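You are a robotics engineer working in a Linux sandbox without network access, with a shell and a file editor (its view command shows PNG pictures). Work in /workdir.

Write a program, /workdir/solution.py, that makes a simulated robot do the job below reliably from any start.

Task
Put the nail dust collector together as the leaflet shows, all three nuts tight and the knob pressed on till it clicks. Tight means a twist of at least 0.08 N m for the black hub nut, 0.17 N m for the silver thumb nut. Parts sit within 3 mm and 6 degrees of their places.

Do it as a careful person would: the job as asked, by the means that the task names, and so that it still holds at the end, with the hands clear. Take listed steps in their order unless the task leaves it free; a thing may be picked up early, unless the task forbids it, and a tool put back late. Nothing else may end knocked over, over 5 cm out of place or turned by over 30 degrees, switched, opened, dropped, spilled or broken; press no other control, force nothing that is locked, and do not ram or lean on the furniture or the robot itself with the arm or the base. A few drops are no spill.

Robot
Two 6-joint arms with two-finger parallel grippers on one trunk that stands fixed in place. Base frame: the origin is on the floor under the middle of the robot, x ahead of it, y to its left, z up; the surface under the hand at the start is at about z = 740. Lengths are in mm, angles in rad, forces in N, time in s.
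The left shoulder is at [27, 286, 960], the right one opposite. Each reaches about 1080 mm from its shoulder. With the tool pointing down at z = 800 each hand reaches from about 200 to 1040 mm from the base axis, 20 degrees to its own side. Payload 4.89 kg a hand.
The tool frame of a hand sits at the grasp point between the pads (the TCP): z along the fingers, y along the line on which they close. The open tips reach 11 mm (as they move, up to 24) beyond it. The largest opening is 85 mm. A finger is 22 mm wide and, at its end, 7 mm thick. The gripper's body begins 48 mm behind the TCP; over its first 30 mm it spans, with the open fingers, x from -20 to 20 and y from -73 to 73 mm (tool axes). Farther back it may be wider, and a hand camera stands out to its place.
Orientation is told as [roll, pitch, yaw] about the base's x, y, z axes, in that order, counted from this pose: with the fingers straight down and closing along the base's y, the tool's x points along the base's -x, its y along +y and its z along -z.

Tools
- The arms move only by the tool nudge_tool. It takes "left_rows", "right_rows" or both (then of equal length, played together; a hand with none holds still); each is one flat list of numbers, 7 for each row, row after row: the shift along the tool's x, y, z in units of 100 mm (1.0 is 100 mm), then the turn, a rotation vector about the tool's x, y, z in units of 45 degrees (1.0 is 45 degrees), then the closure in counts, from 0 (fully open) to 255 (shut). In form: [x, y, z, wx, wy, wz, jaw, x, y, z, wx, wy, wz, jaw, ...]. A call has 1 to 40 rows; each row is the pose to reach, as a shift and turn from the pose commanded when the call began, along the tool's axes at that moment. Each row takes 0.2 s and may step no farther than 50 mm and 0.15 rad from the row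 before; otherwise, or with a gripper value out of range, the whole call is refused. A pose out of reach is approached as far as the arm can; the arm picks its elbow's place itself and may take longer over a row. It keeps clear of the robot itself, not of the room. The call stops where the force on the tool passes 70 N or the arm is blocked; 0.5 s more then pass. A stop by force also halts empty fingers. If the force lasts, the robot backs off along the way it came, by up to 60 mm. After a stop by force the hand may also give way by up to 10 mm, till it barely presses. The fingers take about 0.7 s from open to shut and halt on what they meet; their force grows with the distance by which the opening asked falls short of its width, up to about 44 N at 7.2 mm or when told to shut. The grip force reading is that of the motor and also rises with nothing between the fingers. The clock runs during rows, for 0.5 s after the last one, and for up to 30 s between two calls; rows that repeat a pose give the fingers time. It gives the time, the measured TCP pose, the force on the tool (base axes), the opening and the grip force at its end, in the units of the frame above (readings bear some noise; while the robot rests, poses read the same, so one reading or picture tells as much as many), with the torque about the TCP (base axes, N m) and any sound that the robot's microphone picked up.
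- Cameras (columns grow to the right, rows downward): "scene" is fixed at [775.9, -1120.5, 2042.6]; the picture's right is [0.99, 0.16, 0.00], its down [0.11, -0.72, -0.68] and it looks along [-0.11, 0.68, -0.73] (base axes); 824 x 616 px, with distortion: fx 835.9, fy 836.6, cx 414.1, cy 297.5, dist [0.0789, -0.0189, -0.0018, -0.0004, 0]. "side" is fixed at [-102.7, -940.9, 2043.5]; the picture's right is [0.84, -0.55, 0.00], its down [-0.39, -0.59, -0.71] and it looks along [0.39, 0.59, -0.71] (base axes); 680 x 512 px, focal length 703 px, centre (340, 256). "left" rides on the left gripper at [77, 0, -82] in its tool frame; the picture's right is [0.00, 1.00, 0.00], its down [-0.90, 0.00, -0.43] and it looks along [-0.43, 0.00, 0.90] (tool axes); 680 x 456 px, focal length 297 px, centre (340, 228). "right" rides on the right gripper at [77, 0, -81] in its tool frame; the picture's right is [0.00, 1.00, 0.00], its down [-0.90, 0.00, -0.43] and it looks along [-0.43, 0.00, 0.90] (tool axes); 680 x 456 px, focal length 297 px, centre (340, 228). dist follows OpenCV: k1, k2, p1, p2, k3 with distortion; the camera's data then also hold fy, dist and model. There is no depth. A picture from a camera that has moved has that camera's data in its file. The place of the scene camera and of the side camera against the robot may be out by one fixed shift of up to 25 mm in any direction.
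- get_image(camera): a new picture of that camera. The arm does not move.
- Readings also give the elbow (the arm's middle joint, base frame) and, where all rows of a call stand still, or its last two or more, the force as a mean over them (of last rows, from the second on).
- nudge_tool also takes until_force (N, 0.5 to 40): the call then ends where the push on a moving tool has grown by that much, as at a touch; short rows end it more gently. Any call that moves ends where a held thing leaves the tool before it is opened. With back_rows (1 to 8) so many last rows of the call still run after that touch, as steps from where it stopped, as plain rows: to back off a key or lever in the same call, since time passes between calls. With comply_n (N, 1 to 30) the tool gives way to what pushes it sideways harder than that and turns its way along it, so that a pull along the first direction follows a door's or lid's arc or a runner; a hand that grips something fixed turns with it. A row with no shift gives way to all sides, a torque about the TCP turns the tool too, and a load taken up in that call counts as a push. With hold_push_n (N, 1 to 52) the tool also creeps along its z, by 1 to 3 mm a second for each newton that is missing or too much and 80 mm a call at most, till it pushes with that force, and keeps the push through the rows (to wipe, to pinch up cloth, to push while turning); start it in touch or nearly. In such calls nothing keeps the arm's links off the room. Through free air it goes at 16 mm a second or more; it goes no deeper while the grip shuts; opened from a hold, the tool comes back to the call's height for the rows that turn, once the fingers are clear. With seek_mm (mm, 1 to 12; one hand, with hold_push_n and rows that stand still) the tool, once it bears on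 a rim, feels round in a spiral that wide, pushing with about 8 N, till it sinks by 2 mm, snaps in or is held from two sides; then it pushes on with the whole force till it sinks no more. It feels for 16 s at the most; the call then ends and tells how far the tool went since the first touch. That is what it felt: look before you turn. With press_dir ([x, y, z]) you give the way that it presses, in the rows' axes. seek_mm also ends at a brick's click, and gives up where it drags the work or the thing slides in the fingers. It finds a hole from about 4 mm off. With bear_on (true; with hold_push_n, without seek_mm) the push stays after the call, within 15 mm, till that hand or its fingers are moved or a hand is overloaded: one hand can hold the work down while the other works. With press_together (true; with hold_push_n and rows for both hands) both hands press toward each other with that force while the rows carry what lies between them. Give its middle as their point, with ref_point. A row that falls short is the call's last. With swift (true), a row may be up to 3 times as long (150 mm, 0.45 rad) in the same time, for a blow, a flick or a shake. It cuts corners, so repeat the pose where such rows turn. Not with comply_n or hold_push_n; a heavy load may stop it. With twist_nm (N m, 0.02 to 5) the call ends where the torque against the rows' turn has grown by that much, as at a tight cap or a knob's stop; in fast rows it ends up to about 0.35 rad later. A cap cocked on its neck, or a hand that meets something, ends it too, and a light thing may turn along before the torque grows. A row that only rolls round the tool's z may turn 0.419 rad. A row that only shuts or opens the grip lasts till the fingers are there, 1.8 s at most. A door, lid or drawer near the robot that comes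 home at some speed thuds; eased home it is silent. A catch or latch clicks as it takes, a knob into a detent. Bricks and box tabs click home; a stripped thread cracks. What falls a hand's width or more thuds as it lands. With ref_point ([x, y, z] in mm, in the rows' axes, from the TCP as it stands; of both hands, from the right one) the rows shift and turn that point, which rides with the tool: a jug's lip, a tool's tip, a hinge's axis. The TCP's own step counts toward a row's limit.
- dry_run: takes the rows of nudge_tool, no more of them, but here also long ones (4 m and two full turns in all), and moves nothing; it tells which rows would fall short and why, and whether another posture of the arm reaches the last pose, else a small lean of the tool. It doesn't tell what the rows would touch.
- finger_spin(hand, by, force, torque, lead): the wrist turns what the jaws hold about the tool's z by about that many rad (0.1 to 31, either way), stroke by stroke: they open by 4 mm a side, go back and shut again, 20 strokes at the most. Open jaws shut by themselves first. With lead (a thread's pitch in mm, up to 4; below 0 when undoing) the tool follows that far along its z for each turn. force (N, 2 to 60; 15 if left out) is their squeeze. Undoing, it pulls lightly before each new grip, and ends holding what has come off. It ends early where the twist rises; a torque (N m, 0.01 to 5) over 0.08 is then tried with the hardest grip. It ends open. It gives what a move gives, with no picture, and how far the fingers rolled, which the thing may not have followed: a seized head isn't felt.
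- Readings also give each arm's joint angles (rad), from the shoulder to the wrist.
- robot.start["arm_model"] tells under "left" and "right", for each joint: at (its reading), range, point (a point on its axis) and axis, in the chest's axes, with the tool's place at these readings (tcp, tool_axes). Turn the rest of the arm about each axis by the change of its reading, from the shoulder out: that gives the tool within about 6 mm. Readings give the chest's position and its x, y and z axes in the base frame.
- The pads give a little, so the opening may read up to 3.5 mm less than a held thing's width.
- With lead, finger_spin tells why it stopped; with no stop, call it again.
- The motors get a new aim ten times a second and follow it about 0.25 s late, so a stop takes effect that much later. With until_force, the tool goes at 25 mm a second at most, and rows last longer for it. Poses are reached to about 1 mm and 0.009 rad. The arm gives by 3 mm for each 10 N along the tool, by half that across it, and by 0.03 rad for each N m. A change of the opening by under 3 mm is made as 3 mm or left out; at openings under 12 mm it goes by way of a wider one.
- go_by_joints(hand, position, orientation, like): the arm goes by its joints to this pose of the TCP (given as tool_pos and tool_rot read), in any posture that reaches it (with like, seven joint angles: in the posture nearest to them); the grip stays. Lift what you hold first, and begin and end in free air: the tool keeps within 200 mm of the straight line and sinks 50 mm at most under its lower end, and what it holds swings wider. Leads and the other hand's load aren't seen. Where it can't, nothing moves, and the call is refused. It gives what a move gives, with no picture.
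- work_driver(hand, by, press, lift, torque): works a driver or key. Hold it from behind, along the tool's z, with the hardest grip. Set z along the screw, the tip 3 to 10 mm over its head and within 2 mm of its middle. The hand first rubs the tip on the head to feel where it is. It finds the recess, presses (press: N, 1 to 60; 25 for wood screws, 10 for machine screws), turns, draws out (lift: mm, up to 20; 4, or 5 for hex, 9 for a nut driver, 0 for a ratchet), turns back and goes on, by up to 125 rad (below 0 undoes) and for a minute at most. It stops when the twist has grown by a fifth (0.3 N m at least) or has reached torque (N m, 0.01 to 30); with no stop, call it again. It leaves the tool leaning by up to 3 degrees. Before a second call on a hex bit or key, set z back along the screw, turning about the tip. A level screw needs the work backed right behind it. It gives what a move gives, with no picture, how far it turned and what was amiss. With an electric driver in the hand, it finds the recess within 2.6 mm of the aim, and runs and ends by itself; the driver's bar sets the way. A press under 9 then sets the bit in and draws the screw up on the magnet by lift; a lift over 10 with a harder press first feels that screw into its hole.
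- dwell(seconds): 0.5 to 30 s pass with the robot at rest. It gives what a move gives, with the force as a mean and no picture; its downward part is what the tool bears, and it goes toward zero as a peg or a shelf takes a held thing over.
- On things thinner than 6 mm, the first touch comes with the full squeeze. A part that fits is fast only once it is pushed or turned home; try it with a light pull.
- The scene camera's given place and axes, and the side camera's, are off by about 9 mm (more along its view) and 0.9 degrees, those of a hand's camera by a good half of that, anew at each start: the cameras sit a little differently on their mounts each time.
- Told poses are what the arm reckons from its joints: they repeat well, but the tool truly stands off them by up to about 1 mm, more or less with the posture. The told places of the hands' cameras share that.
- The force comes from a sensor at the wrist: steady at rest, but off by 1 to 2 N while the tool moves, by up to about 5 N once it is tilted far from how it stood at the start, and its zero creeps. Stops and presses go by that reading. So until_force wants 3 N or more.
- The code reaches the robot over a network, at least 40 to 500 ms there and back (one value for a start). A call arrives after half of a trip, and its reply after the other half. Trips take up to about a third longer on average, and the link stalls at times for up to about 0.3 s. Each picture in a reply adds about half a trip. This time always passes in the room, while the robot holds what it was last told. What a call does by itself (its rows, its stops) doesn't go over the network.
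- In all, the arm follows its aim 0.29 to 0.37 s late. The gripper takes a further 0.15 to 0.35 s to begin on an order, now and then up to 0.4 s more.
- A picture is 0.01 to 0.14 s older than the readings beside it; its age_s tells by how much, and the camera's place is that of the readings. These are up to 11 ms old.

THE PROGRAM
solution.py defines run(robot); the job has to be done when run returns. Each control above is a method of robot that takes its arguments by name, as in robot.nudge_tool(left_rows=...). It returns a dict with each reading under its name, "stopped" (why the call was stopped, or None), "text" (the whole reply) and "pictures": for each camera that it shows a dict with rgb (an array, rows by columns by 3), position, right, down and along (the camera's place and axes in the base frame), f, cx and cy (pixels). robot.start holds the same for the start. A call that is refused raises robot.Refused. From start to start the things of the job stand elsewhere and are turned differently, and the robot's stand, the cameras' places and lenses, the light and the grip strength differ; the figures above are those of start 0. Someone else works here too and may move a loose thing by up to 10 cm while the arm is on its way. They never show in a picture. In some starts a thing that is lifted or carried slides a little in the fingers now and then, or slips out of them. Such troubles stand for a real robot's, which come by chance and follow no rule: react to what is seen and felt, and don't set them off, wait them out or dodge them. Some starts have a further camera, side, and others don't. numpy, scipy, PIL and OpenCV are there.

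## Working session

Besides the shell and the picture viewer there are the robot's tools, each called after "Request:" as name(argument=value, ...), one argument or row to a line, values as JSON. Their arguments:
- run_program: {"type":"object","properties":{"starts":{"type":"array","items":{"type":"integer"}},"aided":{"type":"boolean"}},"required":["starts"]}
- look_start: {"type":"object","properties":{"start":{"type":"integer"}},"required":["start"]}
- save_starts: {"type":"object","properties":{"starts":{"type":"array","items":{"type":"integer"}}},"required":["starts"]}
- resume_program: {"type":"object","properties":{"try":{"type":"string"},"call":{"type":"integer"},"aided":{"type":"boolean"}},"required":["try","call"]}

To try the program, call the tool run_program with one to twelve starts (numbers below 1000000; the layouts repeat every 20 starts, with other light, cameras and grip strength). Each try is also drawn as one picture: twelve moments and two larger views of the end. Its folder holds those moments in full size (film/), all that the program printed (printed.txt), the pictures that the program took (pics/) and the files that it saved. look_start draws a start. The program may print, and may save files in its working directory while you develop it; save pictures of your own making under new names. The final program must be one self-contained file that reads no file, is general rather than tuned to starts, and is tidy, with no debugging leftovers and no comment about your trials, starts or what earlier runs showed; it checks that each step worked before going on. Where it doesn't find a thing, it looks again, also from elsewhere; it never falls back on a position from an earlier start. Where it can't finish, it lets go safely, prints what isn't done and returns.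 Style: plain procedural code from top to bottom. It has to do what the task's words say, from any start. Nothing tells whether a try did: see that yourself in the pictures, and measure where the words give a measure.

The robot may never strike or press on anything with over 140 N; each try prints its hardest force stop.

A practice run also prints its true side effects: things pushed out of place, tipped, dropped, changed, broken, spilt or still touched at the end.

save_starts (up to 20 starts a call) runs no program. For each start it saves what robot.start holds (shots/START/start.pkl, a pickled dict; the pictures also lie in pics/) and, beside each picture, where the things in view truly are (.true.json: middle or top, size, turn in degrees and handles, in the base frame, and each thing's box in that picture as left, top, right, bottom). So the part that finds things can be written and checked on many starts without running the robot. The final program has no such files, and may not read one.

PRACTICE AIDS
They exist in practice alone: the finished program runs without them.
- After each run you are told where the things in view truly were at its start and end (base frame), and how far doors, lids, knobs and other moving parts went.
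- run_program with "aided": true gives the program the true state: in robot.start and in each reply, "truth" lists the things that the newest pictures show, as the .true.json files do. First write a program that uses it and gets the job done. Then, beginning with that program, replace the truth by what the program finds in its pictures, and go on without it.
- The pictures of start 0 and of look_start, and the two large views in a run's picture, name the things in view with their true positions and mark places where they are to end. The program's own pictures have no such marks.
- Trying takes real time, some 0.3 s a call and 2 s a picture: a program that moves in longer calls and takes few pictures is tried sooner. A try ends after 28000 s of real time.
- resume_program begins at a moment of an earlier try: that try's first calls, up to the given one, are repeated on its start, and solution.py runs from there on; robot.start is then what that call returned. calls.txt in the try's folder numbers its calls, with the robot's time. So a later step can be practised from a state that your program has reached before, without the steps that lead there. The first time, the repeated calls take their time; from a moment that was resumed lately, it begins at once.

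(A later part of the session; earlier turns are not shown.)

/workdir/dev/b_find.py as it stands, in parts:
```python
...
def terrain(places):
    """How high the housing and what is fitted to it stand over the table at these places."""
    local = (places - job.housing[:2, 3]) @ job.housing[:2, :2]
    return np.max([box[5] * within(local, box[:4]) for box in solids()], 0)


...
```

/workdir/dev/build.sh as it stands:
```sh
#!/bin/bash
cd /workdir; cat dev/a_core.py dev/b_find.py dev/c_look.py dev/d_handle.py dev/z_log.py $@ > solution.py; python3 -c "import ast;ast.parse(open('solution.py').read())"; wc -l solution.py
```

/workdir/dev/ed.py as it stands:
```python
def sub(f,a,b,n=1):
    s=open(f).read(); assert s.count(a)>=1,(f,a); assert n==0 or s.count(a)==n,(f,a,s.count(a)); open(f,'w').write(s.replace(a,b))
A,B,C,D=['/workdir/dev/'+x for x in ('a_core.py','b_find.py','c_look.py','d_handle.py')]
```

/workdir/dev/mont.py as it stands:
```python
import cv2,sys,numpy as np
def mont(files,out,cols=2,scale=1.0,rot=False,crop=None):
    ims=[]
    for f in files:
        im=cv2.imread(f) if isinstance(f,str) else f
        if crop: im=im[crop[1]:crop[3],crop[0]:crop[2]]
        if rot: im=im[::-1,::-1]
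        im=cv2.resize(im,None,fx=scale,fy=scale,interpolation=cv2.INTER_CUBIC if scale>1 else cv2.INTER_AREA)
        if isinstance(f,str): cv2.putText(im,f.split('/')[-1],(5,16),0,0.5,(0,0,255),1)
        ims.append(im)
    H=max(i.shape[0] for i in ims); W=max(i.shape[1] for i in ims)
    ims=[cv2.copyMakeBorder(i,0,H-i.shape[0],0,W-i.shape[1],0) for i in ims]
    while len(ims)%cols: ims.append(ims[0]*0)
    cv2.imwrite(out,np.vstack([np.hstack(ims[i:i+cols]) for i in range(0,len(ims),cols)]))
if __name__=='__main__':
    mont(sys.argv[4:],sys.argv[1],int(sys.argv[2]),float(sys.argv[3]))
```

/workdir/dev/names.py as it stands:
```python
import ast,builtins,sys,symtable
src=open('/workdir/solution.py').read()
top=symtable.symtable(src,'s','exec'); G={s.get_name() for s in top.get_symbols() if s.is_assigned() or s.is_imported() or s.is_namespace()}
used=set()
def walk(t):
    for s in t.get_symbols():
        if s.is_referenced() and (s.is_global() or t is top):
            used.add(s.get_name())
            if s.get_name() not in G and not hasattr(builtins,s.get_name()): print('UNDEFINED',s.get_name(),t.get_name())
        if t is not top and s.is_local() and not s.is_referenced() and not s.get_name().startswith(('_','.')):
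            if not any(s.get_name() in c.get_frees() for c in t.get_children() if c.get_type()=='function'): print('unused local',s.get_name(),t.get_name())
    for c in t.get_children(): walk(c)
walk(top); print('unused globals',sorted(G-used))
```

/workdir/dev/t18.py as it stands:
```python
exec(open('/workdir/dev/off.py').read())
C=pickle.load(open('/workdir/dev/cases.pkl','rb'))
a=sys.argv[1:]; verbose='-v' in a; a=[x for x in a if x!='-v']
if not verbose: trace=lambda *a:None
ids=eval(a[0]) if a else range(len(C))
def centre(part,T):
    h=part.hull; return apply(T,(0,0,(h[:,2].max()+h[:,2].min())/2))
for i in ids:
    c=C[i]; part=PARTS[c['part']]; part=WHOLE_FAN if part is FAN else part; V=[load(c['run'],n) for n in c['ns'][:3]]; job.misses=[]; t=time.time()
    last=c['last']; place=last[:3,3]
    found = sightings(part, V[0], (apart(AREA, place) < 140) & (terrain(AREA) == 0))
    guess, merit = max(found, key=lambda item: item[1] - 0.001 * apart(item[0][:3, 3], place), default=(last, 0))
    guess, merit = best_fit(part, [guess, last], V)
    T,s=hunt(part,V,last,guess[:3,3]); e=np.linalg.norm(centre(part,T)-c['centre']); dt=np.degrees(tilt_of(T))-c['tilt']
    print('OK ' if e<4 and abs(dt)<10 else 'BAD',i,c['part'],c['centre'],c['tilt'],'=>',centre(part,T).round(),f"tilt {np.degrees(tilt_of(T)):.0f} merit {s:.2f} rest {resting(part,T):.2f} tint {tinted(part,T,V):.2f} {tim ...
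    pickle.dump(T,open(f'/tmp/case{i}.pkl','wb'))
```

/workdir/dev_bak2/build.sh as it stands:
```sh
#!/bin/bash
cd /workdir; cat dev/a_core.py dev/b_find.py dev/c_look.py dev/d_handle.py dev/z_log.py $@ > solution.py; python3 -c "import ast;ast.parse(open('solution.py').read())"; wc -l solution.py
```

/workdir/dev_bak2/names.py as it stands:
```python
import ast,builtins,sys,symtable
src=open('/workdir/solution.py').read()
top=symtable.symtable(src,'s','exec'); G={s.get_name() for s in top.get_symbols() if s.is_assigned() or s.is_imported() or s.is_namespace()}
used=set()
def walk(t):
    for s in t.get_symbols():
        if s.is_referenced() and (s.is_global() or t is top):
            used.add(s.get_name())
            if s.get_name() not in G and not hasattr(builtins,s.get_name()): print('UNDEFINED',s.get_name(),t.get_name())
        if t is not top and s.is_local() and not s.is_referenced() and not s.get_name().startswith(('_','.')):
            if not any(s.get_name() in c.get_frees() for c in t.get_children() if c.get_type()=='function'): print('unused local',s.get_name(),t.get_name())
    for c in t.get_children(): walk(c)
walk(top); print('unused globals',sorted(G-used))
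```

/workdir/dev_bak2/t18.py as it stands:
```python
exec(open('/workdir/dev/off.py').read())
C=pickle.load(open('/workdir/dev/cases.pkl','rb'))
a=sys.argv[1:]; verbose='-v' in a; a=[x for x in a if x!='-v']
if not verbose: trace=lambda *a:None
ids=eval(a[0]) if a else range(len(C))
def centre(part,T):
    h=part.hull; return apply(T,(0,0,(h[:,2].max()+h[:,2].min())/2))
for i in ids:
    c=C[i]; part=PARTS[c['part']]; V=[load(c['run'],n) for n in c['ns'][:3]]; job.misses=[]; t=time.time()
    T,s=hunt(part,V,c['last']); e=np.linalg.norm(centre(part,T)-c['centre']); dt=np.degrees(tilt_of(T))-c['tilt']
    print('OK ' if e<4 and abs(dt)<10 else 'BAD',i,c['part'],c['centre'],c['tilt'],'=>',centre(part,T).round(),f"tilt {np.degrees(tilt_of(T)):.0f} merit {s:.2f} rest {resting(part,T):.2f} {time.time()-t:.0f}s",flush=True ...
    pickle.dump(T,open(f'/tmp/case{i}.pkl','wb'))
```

```bash
cd /workdir && cat dev/off.py; ls dev_bak2 | head -30; cat dev/t42.py; grep -n "def hunt" -A3 dev_bak2/b_find.py; cat /tmp/r18a.txt /tmp/r18b.txt | grep -E "^(OK |BAD) (8[0-9]|9[0-9]|10[0-9]) " | sort -k2n | cut -c1-130
```

```text
import pickle,json,sys,glob,time,os,re
for f in sorted(glob.glob('/workdir/dev/[a-y]_*.py')): exec(compile(open(f).read(),f,'exec'))
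sys.path.insert(0,'/workdir/dev')
from mont import mont
np.set_printoptions(precision=2, suppress=True, linewidth=220, legacy='1.25')
cv2.setNumThreads(1)
PARTS={p.name:p for p in (HOUSING,MOTOR,FAN,HUB_NUT,FILTER,GRILLE,THUMB_NUT,KNOB,PAD)}
NAMES={'collector housing':HOUSING,'fan motor':MOTOR,'fan wheel':FAN,'black hub nut':HUB_NUT,'pleated filter':FILTER,'grille':GRILLE,'silver thumb nut':THUMB_NUT,'speed knob':KNOB,'wrist pad':PAD}
def reset():
    job.taken=[];job.table=740.;job.surveys={};job.shaft=np.zeros(3);job.emptied=[];job.misses=[];job.dead_ends=[];job.left_at=job.held=job.housing=None
    for h,s in (('left',1),('right',-1)): arms[h]=Record(bias=np.zeros(3),gap=OPEN,mount=np.eye(4),camera_place=CAMERA_PLACE,aim=np.eye(4),balance=None,side=s,shoulder=np.array([60,420.*s,960]))
reset()
def show(T): return f"{T[:3,3]} yaw {np.degrees(yaw_of(T)):.1f} tilt {np.degrees(np.arccos(np.clip(T[2,2],-1,1))):.1f}"
def trace(what,T,s): print(what,show(T),f'{s:.2f}')
def rundir(run): return run if os.path.isdir(run) else sorted(glob.glob(f'/workdir/runs/*{run}'))[-1]
def load(run,n,state=True):
    d=pickle.load(open(f'{rundir(run)}/v{n:03d}.pkl','rb'))
    if state:
        reset()
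        for h,a in d['arms'].items(): vars(arms[h]).update(a)
        j=dict(d.get('job') or dict(fitted=d['fitted']))
        j['taken']=[min((x for st in STEPS for x in st if x.part.name==n_),key=lambda x:apart(x.place,p)) for n_,p in j.get('taken',[])]; j['surveys']={}
        if j.get('held'): j['held']=Record(**dict(j['held'],part=PARTS[j['held']['part']]))
        vars(job).update(j)
    shot=dict(d['shot'],rgb=cv2.imdecode(d['shot']['rgb'],1)[:,:,::-1])
    v=make_view(d['hand'],shot,d['gap']); v.raw=shot['rgb']; v.d=d; v.n=n; return v
def overlay(v,items,zoom=3,pad=30,crop=True,gain=1.0,hide=None):
    im=cv2.resize(np.clip(v.raw[:,:,::-1]*gain,0,255).astype(np.uint8),None,fx=zoom,fy=zoom,interpolation=cv2.INTER_CUBIC); allp=[]
    for model,T in items:
        pts,px,nr,sh=seen_edges(model,T,v)
        if len(px)<2: continue
        o,c=find_edges(v,px,nr,sh,2)
        for p,oo,cc in zip(px,o,c):
            q=(p+.5)*zoom-.5; cv2.circle(im,(int(q[0]*16),int(q[1]*16)),int(16*max(1,zoom/3)),(0,255,0) if abs(oo)<.9 and cc>4 else (0,0,255),-1,16,4)
        allp.append(px)
    if crop and allp:
        a=np.vstack(allp); lo=np.maximum(a.min(0)-pad,0)*zoom; hi=(a.max(0)+pad)*zoom
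        im=im[int(lo[1]):int(hi[1]),int(lo[0]):int(hi[0])]
    return np.ascontiguousarray(im[::-1,::-1])
def logviews(run):
    out=[];tag='survey';k=0
    for l in open(f'{rundir(run)}/log.txt'):
        if l.startswith('CLOSE'): tag=l.strip()[6:];k=0
        elif l.startswith('calib'): tag='calib'
        elif ' look ' in l:
            n=int(l.split()[0][1:]); out.append((n,tag,k)); k+=1
    return out
G.pkl
a_core.py
b_find.py
ba.py
ba2.py
build.sh
c_look.py
cases.pkl
cases.py
chk.py
d_handle.py
exp1.py
exp2.py
exp3.py
final.sh
fing.py
geo.py
geo2.py
k.sh
left0.pkl
lib0.py
m1.png
m2.png
m3.png
mont.py
names.py
o1.py
off.py
old1
pl.sh
exec(open('/workdir/dev/off.py').read())
C=pickle.load(open('/workdir/dev/cases.pkl','rb')); trace=lambda *a:None
ims=[]
for i in eval(sys.argv[1]):
    c=C[i]; part=PARTS[c['part']]; V=[load(c['run'],n) for n in c['ns'][:3]]
    T=pickle.load(open(f'/tmp/case{i}.pkl','rb'))
    if c['tilt']==180: T=centred(part,c['centre']+[0,0,.5],turn([np.pi,0,0])); T,s=fit(part.edges,T,V,(2,2,1,.001,.001,.1)); print(i,show(T),s)
    for v in V: 
        im=overlay(v,[(part.edges,T)],6,8,gain=2.0); ims.append(cv2.resize(im,(300,300)))
mont(ims,'/workdir/dev/m1.png',3,1)
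254:def hunt(part, views, last):
255-    """Searches pictures from several sides for a part that may have fallen anywhere round its last pose.
256-
257-    It shows by its colour or, where that is also the housing's, by its edges.  Gives its pose and a merit.
OK  80 grille [626. 205. 797.] 26 => [626. 205. 798.] tilt 26 merit 0.75 rest 1.00 tint 1.00 80s
BAD 81 grille [667.  64. 832.] 5 => [764. 148. 798.] tilt 45 merit 0.42 rest 0.98 tint 1.00 50s
OK  82 thumb nut [ 698. -194.  755.] 180 => [ 697. -194.  755.] tilt 176 merit 0.62 rest 1.00 tint 1.00 19s
OK  83 thumb nut [670. -73. 751.] 44 => [670. -73. 751.] tilt 46 merit 0.91 rest 1.00 tint 1.00 15s
BAD 84 thumb nut [663. -71. 750.] 41 => [781. -72. 753.] tilt 86 merit 0.72 rest 1.00 tint 1.00 24s
BAD 85 filter [841. 244. 800.] 29 => [815. 136. 810.] tilt 43 merit 0.22 rest 0.99 tint 1.00 51s
OK  86 filter [742. 177. 784.] 17 => [742. 177. 785.] tilt 17 merit 0.78 rest 1.00 tint 1.00 60s
OK  87 grille [653.  11. 832.] 5 => [652.  11. 833.] tilt 5 merit 0.83 rest 1.00 tint 1.00 52s
OK  88 grille [657.  -7. 823.] 0 => [656.  -7. 824.] tilt 0 merit 0.84 rest 1.00 tint 1.00 67s
BAD 89 thumb nut [ 679. -258.  755.] 3 => [ 782. -318.  755.] tilt 3 merit 0.82 rest 1.00 tint 1.00 10s
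BAD 90 thumb nut [ 647. -260.  755.] 180 => [ 782. -318.  756.] tilt 3 merit 0.80 rest 1.00 tint 1.00 10s
OK  91 thumb nut [ 733. -253.  755.] 180 => [ 732. -254.  755.] tilt 177 merit 0.74 rest 1.00 tint 1.00 14s
OK  92 filter [724. 217. 785.] 17 => [723. 216. 785.] tilt 17 merit 0.83 rest 1.00 tint 1.00 50s
OK  93 grille [564. 246. 757.] 0 => [564. 245. 758.] tilt 0 merit 0.87 rest 1.00 tint 0.94 22s
BAD 94 grille [601. 193. 797.] 27 => [602. 190. 792.] tilt 27 merit 0.52 rest 1.00 tint 1.00 78s
BAD 95 thumb nut [ -700. -1834.    13.] 90 => [832. -88. 754.] tilt 40 merit 0.55 rest 1.00 tint 1.00 17s
OK  96 thumb nut [ 713. -170.  755.] 2 => [ 713. -172.  756.] tilt 4 merit 0.75 rest 1.00 tint 1.00 15s
OK  97 thumb nut [707. -59. 747.] 180 => [707. -59. 747.] tilt 176 merit 0.85 rest 1.00 tint 1.00 16s
OK  98 knob [628. 173. 807.] 90 => [628. 174. 808.] tilt 90 merit 0.91 rest 1.00 tint 1.00 7s
OK  99 knob [513. 375. 748.] 180 => [511. 375. 751.] tilt 180 merit 0.92 rest 1.00 tint 1.00 4s
OK  100 pad [711. 115. 810.] 0 => [711. 114. 811.] tilt 1 merit 0.72 rest 1.00 tint 1.00 37s
OK  101 pad [698. 165. 803.] 0 => [697. 165. 804.] tilt 0 merit 0.70 rest 1.00 tint 1.00 48s
OK  102 knob [587. -42. 748.] 0 => [588. -42. 747.] tilt 2 merit 0.84 rest 1.00 tint 1.00 6s
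OK  103 knob [584. -13. 802.] 0 => [584. -13. 803.] tilt 1 merit 0.90 rest 1.00 tint 1.00 11s
OK  105 knob [328.  70. 748.] 180 => [328.  70. 750.] tilt 178 merit 0.89 rest 1.00 tint 1.00 7s
OK  107 knob [467.  87. 748.] 0 => [467.  87. 747.] tilt 0 merit 0.88 rest 1.00 tint 1.00 8s
```

```bash
cd /workdir && export OMP_NUM_THREADS=1 OPENBLAS_NUM_THREADS=1
sed 's#/workdir/dev/\[a-y\]#/workdir/dev_bak2/[a-y]#' dev/off.py > /tmp/off_old.py
sed -e "s#/workdir/dev/off.py#/tmp/off_old.py#" -e "s/part=WHOLE_FAN if part is FAN else part; //" -e "s/hunt(part,V,last,guess\[:3,3\])/hunt(part,V,last)/" -e "s#/tmp/case#/tmp/oldcase#" dev/t18.py > /tmp/t18_old.py
python3 /tmp/t18_old.py "[19,81,84,85,94]" | cut -c1-140; python3 dev/t18.py "[19,84]" -v | cut -c1-140
```

```text
BAD 19 thumb nut [579.  82. 830.] 90 => [587. -62. 763.] tilt 127 merit 0.57 rest 1.00 tint 1.00 14s
OK  81 grille [667.  64. 832.] 5 => [667.  64. 834.] tilt 6 merit 0.64 rest 1.00 tint 1.00 57s
BAD 84 thumb nut [663. -71. 750.] 41 => [781. -72. 753.] tilt 87 merit 0.67 rest 1.00 tint 1.00 17s
BAD 85 filter [841. 244. 800.] 29 => [815. 136. 810.] tilt 43 merit 0.22 rest 0.98 tint 1.00 65s
BAD 94 grille [601. 193. 797.] 27 => [602. 190. 792.] tilt 27 merit 0.52 rest 1.00 tint 1.00 83s
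hunt credit 0.78 [600.91 179.91 809.18] yaw 160.9 tilt 100.1 0.45
hunt credit 0.78 [576.14  87.88 830.3 ] yaw 19.7 tilt 89.0 0.69
hunt credit 0.78 [655.22 150.23 830.34] yaw 160.1 tilt 95.7 0.34
hunt credit 1.00 [600.7  -57.01 761.43] yaw -10.7 tilt 136.9 0.56
hunt credit 1.00 [586.87 -67.68 767.45] yaw 11.7 tilt 127.2 0.58
hunt credit 0.97 [599.64 -68.93 757.22] yaw 82.6 tilt 50.5 0.54
hunt credit 0.78 [586.59  97.73 835.73] yaw -9.4 tilt 102.7 0.43
hunt credit 0.78 [586.59  97.73 835.73] yaw -9.4 tilt 102.7 0.43
hunt credit 0.78 [666.1  111.02 823.79] yaw 166.1 tilt 50.2 0.58
hunt credit 0.78 [644.75  29.62 828.16] yaw -19.3 tilt 91.2 0.50
hunt credit 0.78 [603.78 122.39 819.47] yaw 180.0 tilt 22.5 0.43
hunt credit 0.78 [602.35  70.37 833.05] yaw -11.1 tilt 112.3 0.50
BAD 19 thumb nut [579.  82. 830.] 90 => [587. -62. 763.] tilt 127 merit 0.58 rest 1.00 tint 1.00 19s
hunt credit 0.78 [576.12 -66.6  808.06] yaw 9.6 tilt 118.7 0.30
hunt credit 0.78 [598.44 -37.56 799.16] yaw -1.2 tilt 58.5 0.31
hunt credit 0.78 [603.8   39.43 803.89] yaw 81.5 tilt 95.2 0.36
hunt credit 0.68 [822.27  59.48 745.74] yaw 83.1 tilt 43.7 0.68
hunt credit 0.89 [846.6  -18.52 756.62] yaw -16.6 tilt 83.1 0.52
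hunt credit 1.00 [781.62 -78.77 752.18] yaw -179.3 tilt 85.6 0.72
hunt credit 1.00 [779.38 -78.75 750.4 ] yaw -177.6 tilt 87.4 0.57
hunt credit 0.78 [685.03 -15.8  838.31] yaw 95.3 tilt 109.0 0.40
hunt credit 0.78 [615.91  52.7  829.2 ] yaw 98.1 tilt 89.2 0.47
hunt credit 0.78 [692.04  87.05 832.33] yaw 95.3 tilt 110.8 0.54
hunt credit 0.78 [671.6   -0.95 832.35] yaw 95.6 tilt 112.6 0.50
hunt credit 0.78 [705.89   2.71 834.49] yaw 95.2 tilt 114.5 0.50
BAD 84 thumb nut [663. -71. 750.] 41 => [781. -72. 753.] tilt 86 merit 0.72 rest 1.00 tint 1.00 20s
```

```bash
cd /workdir && export OMP_NUM_THREADS=1 OPENBLAS_NUM_THREADS=1
(python3 /tmp/t18_old.py "[81]" -v | cut -c1-140 > /tmp/o81.txt &) ; python3 dev/t18.py "[81]" -v | cut -c1-140; sleep 8; cat /tmp/o81.txt; diff <(sed -n '/^def match_fallen/,/^def credit/p' dev_bak2/b_find.py) <(sed -n '/^def match_fallen/,/^def credit/p' dev/b_find.py)
```

```text
hunt credit 0.89 [721.38  50.72 816.8 ] yaw 59.8 tilt 43.9 0.42
hunt credit 0.83 [757.67 147.92 791.31] yaw 78.1 tilt 44.6 0.51
BAD 81 grille [667.  64. 832.] 5 => [764. 148. 798.] tilt 45 merit 0.42 rest 0.98 tint 1.00 53s
1c1
< def match_fallen(part, views, places, yaw, step):
---
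> def match_fallen(part, views, places, last, step):
4,5c4,5
<     relief = terrain(middle + np.dstack(np.meshgrid(ticks, ticks))).astype(np.float32)
<     levels = np.arange(0, 3 if terrain(places).all() and part.size < 30 else 14, 1.5 * step)
---
>     relief = cv2.erode(terrain(middle + np.dstack(np.meshgrid(ticks, ticks))).astype(np.float32), np.ones((5, 5), np.uint8))
>     levels = np.arange(0, 3 if terrain(places).all() and part in PALE else 14, 1.5 * step)
7c7
<     for axes in attitudes(part, yaw, True):
---
>     for axes in attitudes(part, last, True):
20c20
<     return np.max([box[5] * within(local, box[:4]) for box in BODY + fitted_bulk()], 0)
---
>     return np.max([box[5] * within(local, box[:4]) for box in solids()], 0)
26a27,30
> def over_open_well(place):
>     return not fitted("filter") and within(apply(inverse(job.housing), place)[:2], (-WELL, WELL) * 2)
> 
> 
40,41c44,45
< def hunt(part, views, last):
<     """Searches pictures from several sides for a part that may have fallen anywhere round its last pose.
---
> def hunt(part, views, last, hint):
>     """Searches pictures from several sides for a part that may have fallen anywhere round its last pose, or at a hinted place.
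53c57
<         colour = likeness(view, part.colour)
---
>         colour = tint(part, view)
58a63
>     regions += [apart(grid, place) < 6 + part.size for place in (hint, last[:3, 3]) if part.size < 30]
62c67
<     found = [match_fallen(part, views, region, yaw_of(last), every * GRID) for region in regions if len(region)]
---
>     found = [match_fallen(part, views, region, last, every * GRID) for region in regions if len(region)]
```

```bash
cd /workdir && export OMP_NUM_THREADS=1 OPENBLAS_NUM_THREADS=1; cat /tmp/o81.txt; python3 - <<'E'
exec(open('/workdir/dev/ed.py').read())
sub(B,"""    relief = cv2.erode(terrain(middle + np.dstack(np.meshgrid(ticks, ticks))).astype(np.float32), np.ones((5, 5), np.uint8))
""","""    relief = terrain(middle + np.dstack(np.meshgrid(ticks, ticks))).astype(np.float32)
    if part.size < 100:
        relief = cv2.erode(relief, np.ones((5, 5), np.uint8))
""")
E
(python3 dev/t18.py "[85]" -v | cut -c1-140 > /tmp/o81.txt &) ; python3 dev/t18.py "[81]" -v | cut -c1-140; sleep 10; cat /tmp/o81.txt
```

```text
hunt credit 0.80 [666.75  64.64 824.59] yaw 95.9 tilt 5.5 0.80
hunt credit 0.86 [734.69 132.78 820.28] yaw 130.4 tilt 42.2 0.61
OK  81 grille [667.  64. 832.] 5 => [667.  64. 834.] tilt 6 merit 0.64 rest 1.00 tint 1.00 62s
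hunt credit 0.80 [666.75  64.64 824.59] yaw 95.9 tilt 5.5 0.80
hunt credit 0.86 [734.69 132.78 820.28] yaw 130.4 tilt 42.2 0.61
OK  81 grille [667.  64. 832.] 5 => [667.  64. 834.] tilt 6 merit 0.64 rest 1.00 tint 1.00 50s
hunt credit 0.86 [769.36 201.78 826.92] yaw 93.7 tilt 32.2 0.26
hunt credit 0.83 [807.87 136.51 802.98] yaw 78.9 tilt 42.8 0.27
BAD 85 filter [841. 244. 800.] 29 => [815. 136. 810.] tilt 43 merit 0.22 rest 0.98 tint 1.00 56s
```

```bash
cd /workdir && bash dev/build.sh dev/zz_drop.py && python3 dev/names.py
```

```text
1883 solution.py
unused local self __str__
unused local self __str__
unused local y0 box_corners
unused local y1 box_corners
unused local z0 box_corners
unused local z1 box_corners
unused local spacing rectangle
unused local shade rectangle
unused local trim rectangle
unused local corners rectangle
unused local spacing box_edges
unused local shade box_edges
unused local above fitted_bulk
unused local eye hub_edges
unused local heading blade
unused local eye grille_edges
unused local keep fit
unused local model slide
unused local views slide
unused local blur slide
unused local thin slide
unused local x slab
unused local y slab
unused local frame spun
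unused local about spun
unused local pitches pad_attitudes
unused local rolls pad_attitudes
unused local lean attitudes
unused local spans best_fit
unused local step match_any
unused local shifts match_any
unused local shifts match_fallen
unused local local terrain
unused local score hunt
unused local beside hunt
unused local every hunt
unused local height look_down_on
unused local points misses
unused local points side_views
unused local least leads
unused local shapes obstruction
unused local cost plan_grip
unused local top drag_clear
unused local hands room_on_table
unused local lowest room_on_table
unused local middle room_on_table
unused local gap screw
unused local known send
unused local ok look
unused local n hover
unused local hand screw
unused local seat screw
unused local height screw
unused globals ['blade']
```

Request:
run_program(
  starts=[5001,5002,5006,5009,5017,5020],
  aided=true,
)

```text
start 5001: the program ran to its end; ended at 1001 s after 562 calls; force stops 0; side effects: dust wheel is still touched; picture: runs/019_start5001/film.png
truly, at the start (base frame, mm): collector housing middle [726.0, 46.0, 784.0], turned -88.0 degrees; fan motor middle [645.0, -123.0, 768.0], turned -90.0 degrees; fan wheel middle [750.0, -150.0, 756.0], turned -90.0 degrees; pleated filter middle [840.0, 360.0, 758.0], turned -96.0 degrees; grille middle [625.0, 328.0, 757.0], turned -30.0 degrees; wrist pad middle [833.0, -165.0, 764.0], turned -90.0 degrees; black hub nut middle [660.0, -170.0, 754.0], turned 80.0 degrees; silver thumb nut middle [700.0, -266.0, 755.0], turned 75.0 degrees; silver thumb nut middle [748.0, -347.0, 747.0], turned -94.0 degrees; speed knob middle [643.0, -303.0, 748.0], turned 42.0 degrees; parts board middle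 [759.0, 298.0, 744.0], turned -90.0 degrees; parts board middle [730.0, -185.0, 744.0], turned -90.0 degrees; purple towel middle [768.0, 564.0, 763.0], its own corners [[690.0, 628.0, 743.0], [762.0, 511.0, 742.0], [879.0, 507.0, 743.0], [733.0, 646.0, 751.0]], 25% lying open
truly, at the end (base frame, mm): collector housing middle [726.0, 46.0, 784.0], turned -88.0 degrees; fan motor middle [753.0, 49.0, 772.0], turned 3.0 degrees; fan wheel middle [753.0, 46.0, 789.0], turned -116.0 degrees; pleated filter middle [840.0, 360.0, 758.0], turned -96.0 degrees; grille middle [625.0, 328.0, 757.0], turned -30.0 degrees; wrist pad middle [833.0, -165.0, 764.0], turned -90.0 degrees; black hub nut middle [554.0, 139.0, 746.0], turned 150.0 degrees; silver thumb nut middle [700.0, -266.0, 755.0], turned 75.0 degrees; silver thumb nut middle [748.0, -347.0, 747.0], turned -94.0 degrees; speed knob middle [643.0, -303.0, 748.0], turned 42.0 degrees; parts board middle [730.0, -185.0, 744.0], turned -90.0 degrees; parts board middle [759.0, 298.0, 744.0], turned -90.0 degrees; dust collector leaflet middle [1037.0, 39.0, 873.0], turned -90.0 degrees
#50 t96 motor: fitted
#75 t141 fan: fitted
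#89 t171 hub nut: it slipped out of the fingers
#112 t224 hub nut: it lay too close to the housing, and was drawn aside
#135 t278 hub nut: it lay too close to the housing, and was drawn aside
#152 t314 hub nut: the hub nut lies in the well, beside the fan
#165 t355 fan: the fingers shut to 18.8 mm
#212 t459 hub nut: the fingers met something on their way to it
#231 t499 hub nut: it lay too close to the housing, and was drawn aside
#247 t544 hub nut: the fingers met something on their way to it
#265 t593 hub nut: it lay too close to the housing, and was drawn aside
#401 t783 fan: it would not go in
#522 t935 fan: it would not go in
#562 t1001   File "solution.py", line 1810, in send |     if job.reply['clock'] > DEV.cap: raise TimeoutError('dev time cap') |                                      ^^^^^^^^^^^^^^^^^^^^^^^^^^^^^^^^^^ | TimeoutError: dev time cap
#562 t1001 real 3018 cpu 147

start 5002: the program ran to its end; ended at 410 s after 195 calls; force stops 0; side effects: none; picture: runs/019_start5002/film.png
truly, at the start (base frame, mm): collector housing middle [654.0, 105.0, 784.0], turned 163.0 degrees; fan motor middle [595.0, -73.0, 768.0], turned -90.0 degrees; fan wheel middle [700.0, -100.0, 756.0], turned -90.0 degrees; pleated filter middle [788.0, 345.0, 758.0], turned -90.0 degrees; grille middle [632.0, 345.0, 757.0], turned -90.0 degrees; wrist pad middle [783.0, -115.0, 764.0], turned -90.0 degrees; black hub nut middle [612.0, -124.0, 754.0], turned -29.0 degrees; silver thumb nut middle [671.0, -188.0, 755.0], turned 48.0 degrees; silver thumb nut middle [711.0, -303.0, 747.0], turned 159.0 degrees; speed knob middle [582.0, -186.0, 756.0], turned -166.0 degrees; parts board middle [710.0, 345.0, 744.0], turned -90.0 degrees; parts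 board middle [680.0, -135.0, 744.0], turned -90.0 degrees
truly, at the end (base frame, mm): collector housing middle [654.0, 105.0, 784.0], turned 163.0 degrees; fan motor middle [646.0, 79.0, 768.0], turned -107.0 degrees; fan wheel middle [646.0, 79.0, 770.0], turned -117.0 degrees; pleated filter middle [788.0, 345.0, 758.0], turned -90.0 degrees; grille middle [632.0, 345.0, 757.0], turned -90.0 degrees; wrist pad middle [783.0, -115.0, 764.0], turned -90.0 degrees; black hub nut middle [646.0, 79.0, 791.0], turned 64.0 degrees; silver thumb nut middle [671.0, -188.0, 755.0], turned 48.0 degrees; silver thumb nut middle [711.0, -303.0, 747.0], turned 159.0 degrees; speed knob middle [582.0, -186.0, 756.0], turned -166.0 degrees; purple towel middle [718.0, 614.0, 763.0], its own corners [[640.0, 678.0, 743.0], [712.0, 561.0, 742.0], [829.0, 557.0, 743.0], [684.0, 696.0, 751.0]], 25% lying open; parts board middle [710.0, 345.0, 744.0], turned -90.0 degrees
#49 t94 motor: fitted
#74 t142 fan: fitted
#88 t174 hub nut: it slipped out of the fingers
#139 t299 hub nut: it slipped out of the fingers
#162 t351 hub nut: it slipped out of the fingers
#194 t406 hub nut: fitted
#194 t406 The dust collector is put together.
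#195 t410 real 1112 cpu 57

start 5006: the program ran to its end; ended at 335 s after 147 calls; force stops 0; side effects: none; picture: runs/019_start5006/film.png
truly, at the start (base frame, mm): collector housing middle [694.0, -40.0, 784.0], turned -85.0 degrees; fan motor middle [645.0, -223.0, 768.0], turned -90.0 degrees; fan wheel middle [732.0, -247.0, 756.0], turned -177.0 degrees; pleated filter middle [827.0, 205.0, 758.0], turned -88.0 degrees; grille middle [648.0, 168.0, 757.0], turned 178.0 degrees; wrist pad middle [835.0, -224.0, 764.0], turned -86.0 degrees; black hub nut middle [620.0, -306.0, 754.0], turned -135.0 degrees; silver thumb nut middle [705.0, -353.0, 755.0], turned 90.0 degrees; silver thumb nut middle [778.0, -357.0, 755.0], turned 57.0 degrees; speed knob middle [645.0, -353.0, 756.0], turned 90.0 degrees; parts board middle [749.0, 203.0, 744.0], turned -88.0 degrees; parts board middle [730.0, -285.0, 744.0], turned -90.0 degrees
truly, at the end (base frame, mm): collector housing middle [694.0, -40.0, 784.0], turned -85.0 degrees; fan motor middle [721.0, -38.0, 768.0], turned -85.0 degrees; fan wheel middle [721.0, -38.0, 770.0], turned -99.0 degrees; pleated filter middle [827.0, 205.0, 758.0], turned -88.0 degrees; grille middle [648.0, 168.0, 757.0], turned 178.0 degrees; wrist pad middle [835.0, -224.0, 764.0], turned -86.0 degrees; black hub nut middle [721.0, -38.0, 791.0], turned -2.0 degrees; silver thumb nut middle [705.0, -353.0, 755.0], turned 90.0 degrees; silver thumb nut middle [778.0, -357.0, 755.0], turned 57.0 degrees; speed knob middle [645.0, -353.0, 756.0], turned 90.0 degrees; purple towel middle [768.0, 464.0, 763.0], its own corners [[690.0, 528.0, 743.0], [762.0, 411.0, 742.0], [879.0, 407.0, 743.0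], [734.0, 546.0, 751.0]], 25% lying open; parts board middle [730.0, -285.0, 744.0], turned -90.0 degrees; parts board middle [749.0, 203.0, 744.0], turned -88.0 degrees
#49 t108 motor: fitted
#74 t162 fan: fitted
#88 t196 hub nut: it slipped out of the fingers
#146 t330 hub nut: fitted
#146 t330 The dust collector is put together.
#147 t335 real 905 cpu 28

start 5009: the program ran to its end; ended at 421 s after 222 calls; force stops 0; side effects: none; picture: runs/019_start5009/film.png
truly, at the start (base frame, mm): collector housing middle [684.0, -1.0, 784.0], turned 101.0 degrees; fan motor middle [611.0, -170.0, 768.0], turned -96.0 degrees; fan wheel middle [700.0, -200.0, 756.0], turned -90.0 degrees; pleated filter middle [786.0, 257.0, 758.0], turned -91.0 degrees; grille middle [599.0, 293.0, 757.0], turned -115.0 degrees; wrist pad middle [783.0, -215.0, 764.0], turned -90.0 degrees; black hub nut middle [595.0, -240.0, 754.0], turned 90.0 degrees; silver thumb nut middle [681.0, -291.0, 755.0], turned 96.0 degrees; silver thumb nut middle [782.0, -316.0, 755.0], turned -149.0 degrees; speed knob middle [602.0, -324.0, 756.0], turned 76.0 degrees; parts board middle [680.0, -235.0, 744.0], turned -90.0 degrees; parts board middle [708.0, 258.0, 744.0], turned -91.0 degrees
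truly, at the end (base frame, mm): collector housing middle [684.0, -1.0, 784.0], turned 101.0 degrees; fan motor middle [657.0, -6.0, 768.0], turned -79.0 degrees; fan wheel middle [657.0, -6.0, 770.0], turned -144.0 degrees; pleated filter middle [786.0, 257.0, 758.0], turned -91.0 degrees; grille middle [599.0, 293.0, 757.0], turned -115.0 degrees; wrist pad middle [783.0, -215.0, 764.0], turned -90.0 degrees; black hub nut middle [657.0, -6.0, 791.0], turned 27.0 degrees; silver thumb nut middle [681.0, -291.0, 755.0], turned 96.0 degrees; silver thumb nut middle [782.0, -316.0, 755.0], turned -149.0 degrees; speed knob middle [602.0, -324.0, 756.0], turned 76.0 degrees; purple towel middle [718.0, 514.0, 763.0], its own corners [[640.0, 578.0, 743.0], [712.0, 461.0, 742.0], [829.0, 457.0, 743.0], [684.0, 596.0, 751.0]], 25% lying open; parts board middle [680.0, -235.0, 744.0], turned -90.0 degrees; parts board middle [708.0, 258.0, 744.0], turned -91.0 degrees
#49 t85 motor: fitted
#74 t127 fan: fitted
#88 t155 hub nut: it slipped out of the fingers
#105 t184 hub nut: the hub nut lies in the well, beside the fan
#148 t282 hub nut: it lay too close to the housing, and was drawn aside
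#195 t373 fan: fitted
#221 t417 hub nut: fitted
#221 t417 The dust collector is put together.
#222 t421 real 1211 cpu 58

start 5017: the program ran to its end; ended at 515 s after 256 calls; force stops 0; side effects: none; picture: runs/019_start5017/film.png
truly, at the start (base frame, mm): collector housing middle [618.0, 73.0, 784.0], turned -88.0 degrees; fan motor middle [539.0, -132.0, 768.0], turned 0.0 degrees; fan wheel middle [639.0, -112.0, 756.0], turned 10.0 degrees; pleated filter middle [713.0, 305.0, 758.0], turned 63.0 degrees; grille middle [524.0, 291.0, 757.0], turned 90.0 degrees; wrist pad middle [775.0, -154.0, 761.0], turned 92.0 degrees; black hub nut middle [528.0, -303.0, 746.0], turned -169.0 degrees; silver thumb nut middle [574.0, -253.0, 755.0], turned 15.0 degrees; silver thumb nut middle [743.0, -253.0, 755.0], turned -171.0 degrees; speed knob middle [544.0, -194.0, 756.0], turned -83.0 degrees; parts board middle [654.0, 299.0, 744.0], turned -93.0 degrees; parts board middle [630.0, -185.0, 744.0], turned -90.0 degrees; purple towel middle [668.0, 564.0, 763.0], its own corners [[590.0, 628.0, 743.0], [662.0, 511.0, 742.0], [779.0, 507.0, 743.0], [634.0, 646.0, 751.0]], 25% lying open; dust collector leaflet middle [930.0, 55.0, 873.0], turned -90.0 degrees
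truly, at the end (base frame, mm): collector housing middle [618.0, 73.0, 784.0], turned -88.0 degrees; fan motor middle [644.0, 73.0, 768.0], turned 2.0 degrees; fan wheel middle [644.0, 73.0, 770.0], turned -99.0 degrees; pleated filter middle [713.0, 305.0, 758.0], turned 63.0 degrees; grille middle [524.0, 291.0, 757.0], turned 90.0 degrees; wrist pad middle [775.0, -154.0, 761.0], turned 92.0 degrees; black hub nut middle [644.0, 73.0, 791.0], turned -166.0 degrees; silver thumb nut middle [574.0, -253.0, 755.0], turned 15.0 degrees; silver thumb nut middle [743.0, -253.0, 755.0], turned -171.0 degrees; speed knob middle [544.0, -194.0, 756.0], turned -83.0 degrees; purple towel middle [668.0, 564.0, 763.0], its own corners [[590.0, 628.0, 743.0], [662.0, 511.0, 742.0], [779.0, 507.0, 743.0], [634.0, 646.0, 751.0]], 25% lying open; parts board middle [654.0, 299.0, 744.0], turned -93.0 degrees; parts board middle [630.0, -185.0, 744.0], turned -90.0 degrees
#49 t85 motor: fitted
#74 t127 fan: fitted
#89 t157 hub nut: it slipped out of the fingers
#108 t197 hub nut: the hub nut lies in the well, beside the fan
#152 t306 hub nut: it lay too close to the housing, and was drawn aside
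#174 t354 hub nut: it lay too close to the housing, and was drawn aside
#230 t469 fan: fitted
#255 t511 hub nut: fitted
#255 t511 The dust collector is put together.
#256 t515 real 1448 cpu 80

start 5020: the program ran to its end; ended at 332 s after 160 calls; force stops 0; side effects: none; picture: runs/019_start5020/film.png
truly, at the start (base frame, mm): collector housing middle [646.0, 42.0, 784.0], turned -84.0 degrees; fan motor middle [527.0, -129.0, 768.0], turned -153.0 degrees; fan wheel middle [650.0, -150.0, 756.0], turned -90.0 degrees; pleated filter middle [722.0, 329.0, 758.0], turned -92.0 degrees; grille middle [566.0, 333.0, 757.0], turned -92.0 degrees; wrist pad middle [733.0, -165.0, 764.0], turned -90.0 degrees; black hub nut middle [528.0, -233.0, 754.0], turned 29.0 degrees; silver thumb nut middle [617.0, -274.0, 755.0], turned 148.0 degrees; silver thumb nut middle [653.0, -353.0, 747.0], turned 109.0 degrees; speed knob middle [561.0, -282.0, 756.0], turned -86.0 degrees; parts board middle [630.0, -185.0, 744.0], turned -90.0 degrees; parts board middle [644.0, 331.0, 744.0], turned -92.0 degrees; dust collector leaflet middle [924.0, 179.0, 873.0], turned -91.0 degrees; purple towel middle [668.0, 564.0, 763.0], its own corners [[590.0, 628.0, 743.0], [662.0, 511.0, 742.0], [779.0, 507.0, 743.0], [633.0, 646.0, 751.0]], 25% lying open
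truly, at the end (base frame, mm): collector housing middle [646.0, 42.0, 784.0], turned -84.0 degrees; fan motor middle [672.0, 45.0, 768.0], turned -174.0 degrees; fan wheel middle [672.0, 45.0, 770.0], turned -117.0 degrees; pleated filter middle [722.0, 329.0, 758.0], turned -92.0 degrees; grille middle [566.0, 333.0, 757.0], turned -92.0 degrees; wrist pad middle [733.0, -165.0, 764.0], turned -90.0 degrees; black hub nut middle [672.0, 45.0, 791.0], turned -164.0 degrees; silver thumb nut middle [617.0, -274.0, 755.0], turned 148.0 degrees; silver thumb nut middle [653.0, -353.0, 747.0], turned 109.0 degrees; speed knob middle [561.0, -282.0, 756.0], turned -86.0 degrees; purple towel middle [668.0, 564.0, 763.0], its own corners [[590.0, 628.0, 743.0], [662.0, 511.0, 742.0], [779.0, 507.0, 743.0], [633.0, 646.0, 751.0]], 25% lying open; parts board middle [644.0, 331.0, 744.0], turned -92.0 degrees; parts board middle [630.0, -185.0, 744.0], turned -90.0 degrees
#61 t122 motor: fitted
#86 t169 fan: fitted
#100 t201 hub nut: it slipped out of the fingers
#159 t328 hub nut: fitted
#159 t328 The dust collector is put together.
#160 t332 real 907 cpu 42
```

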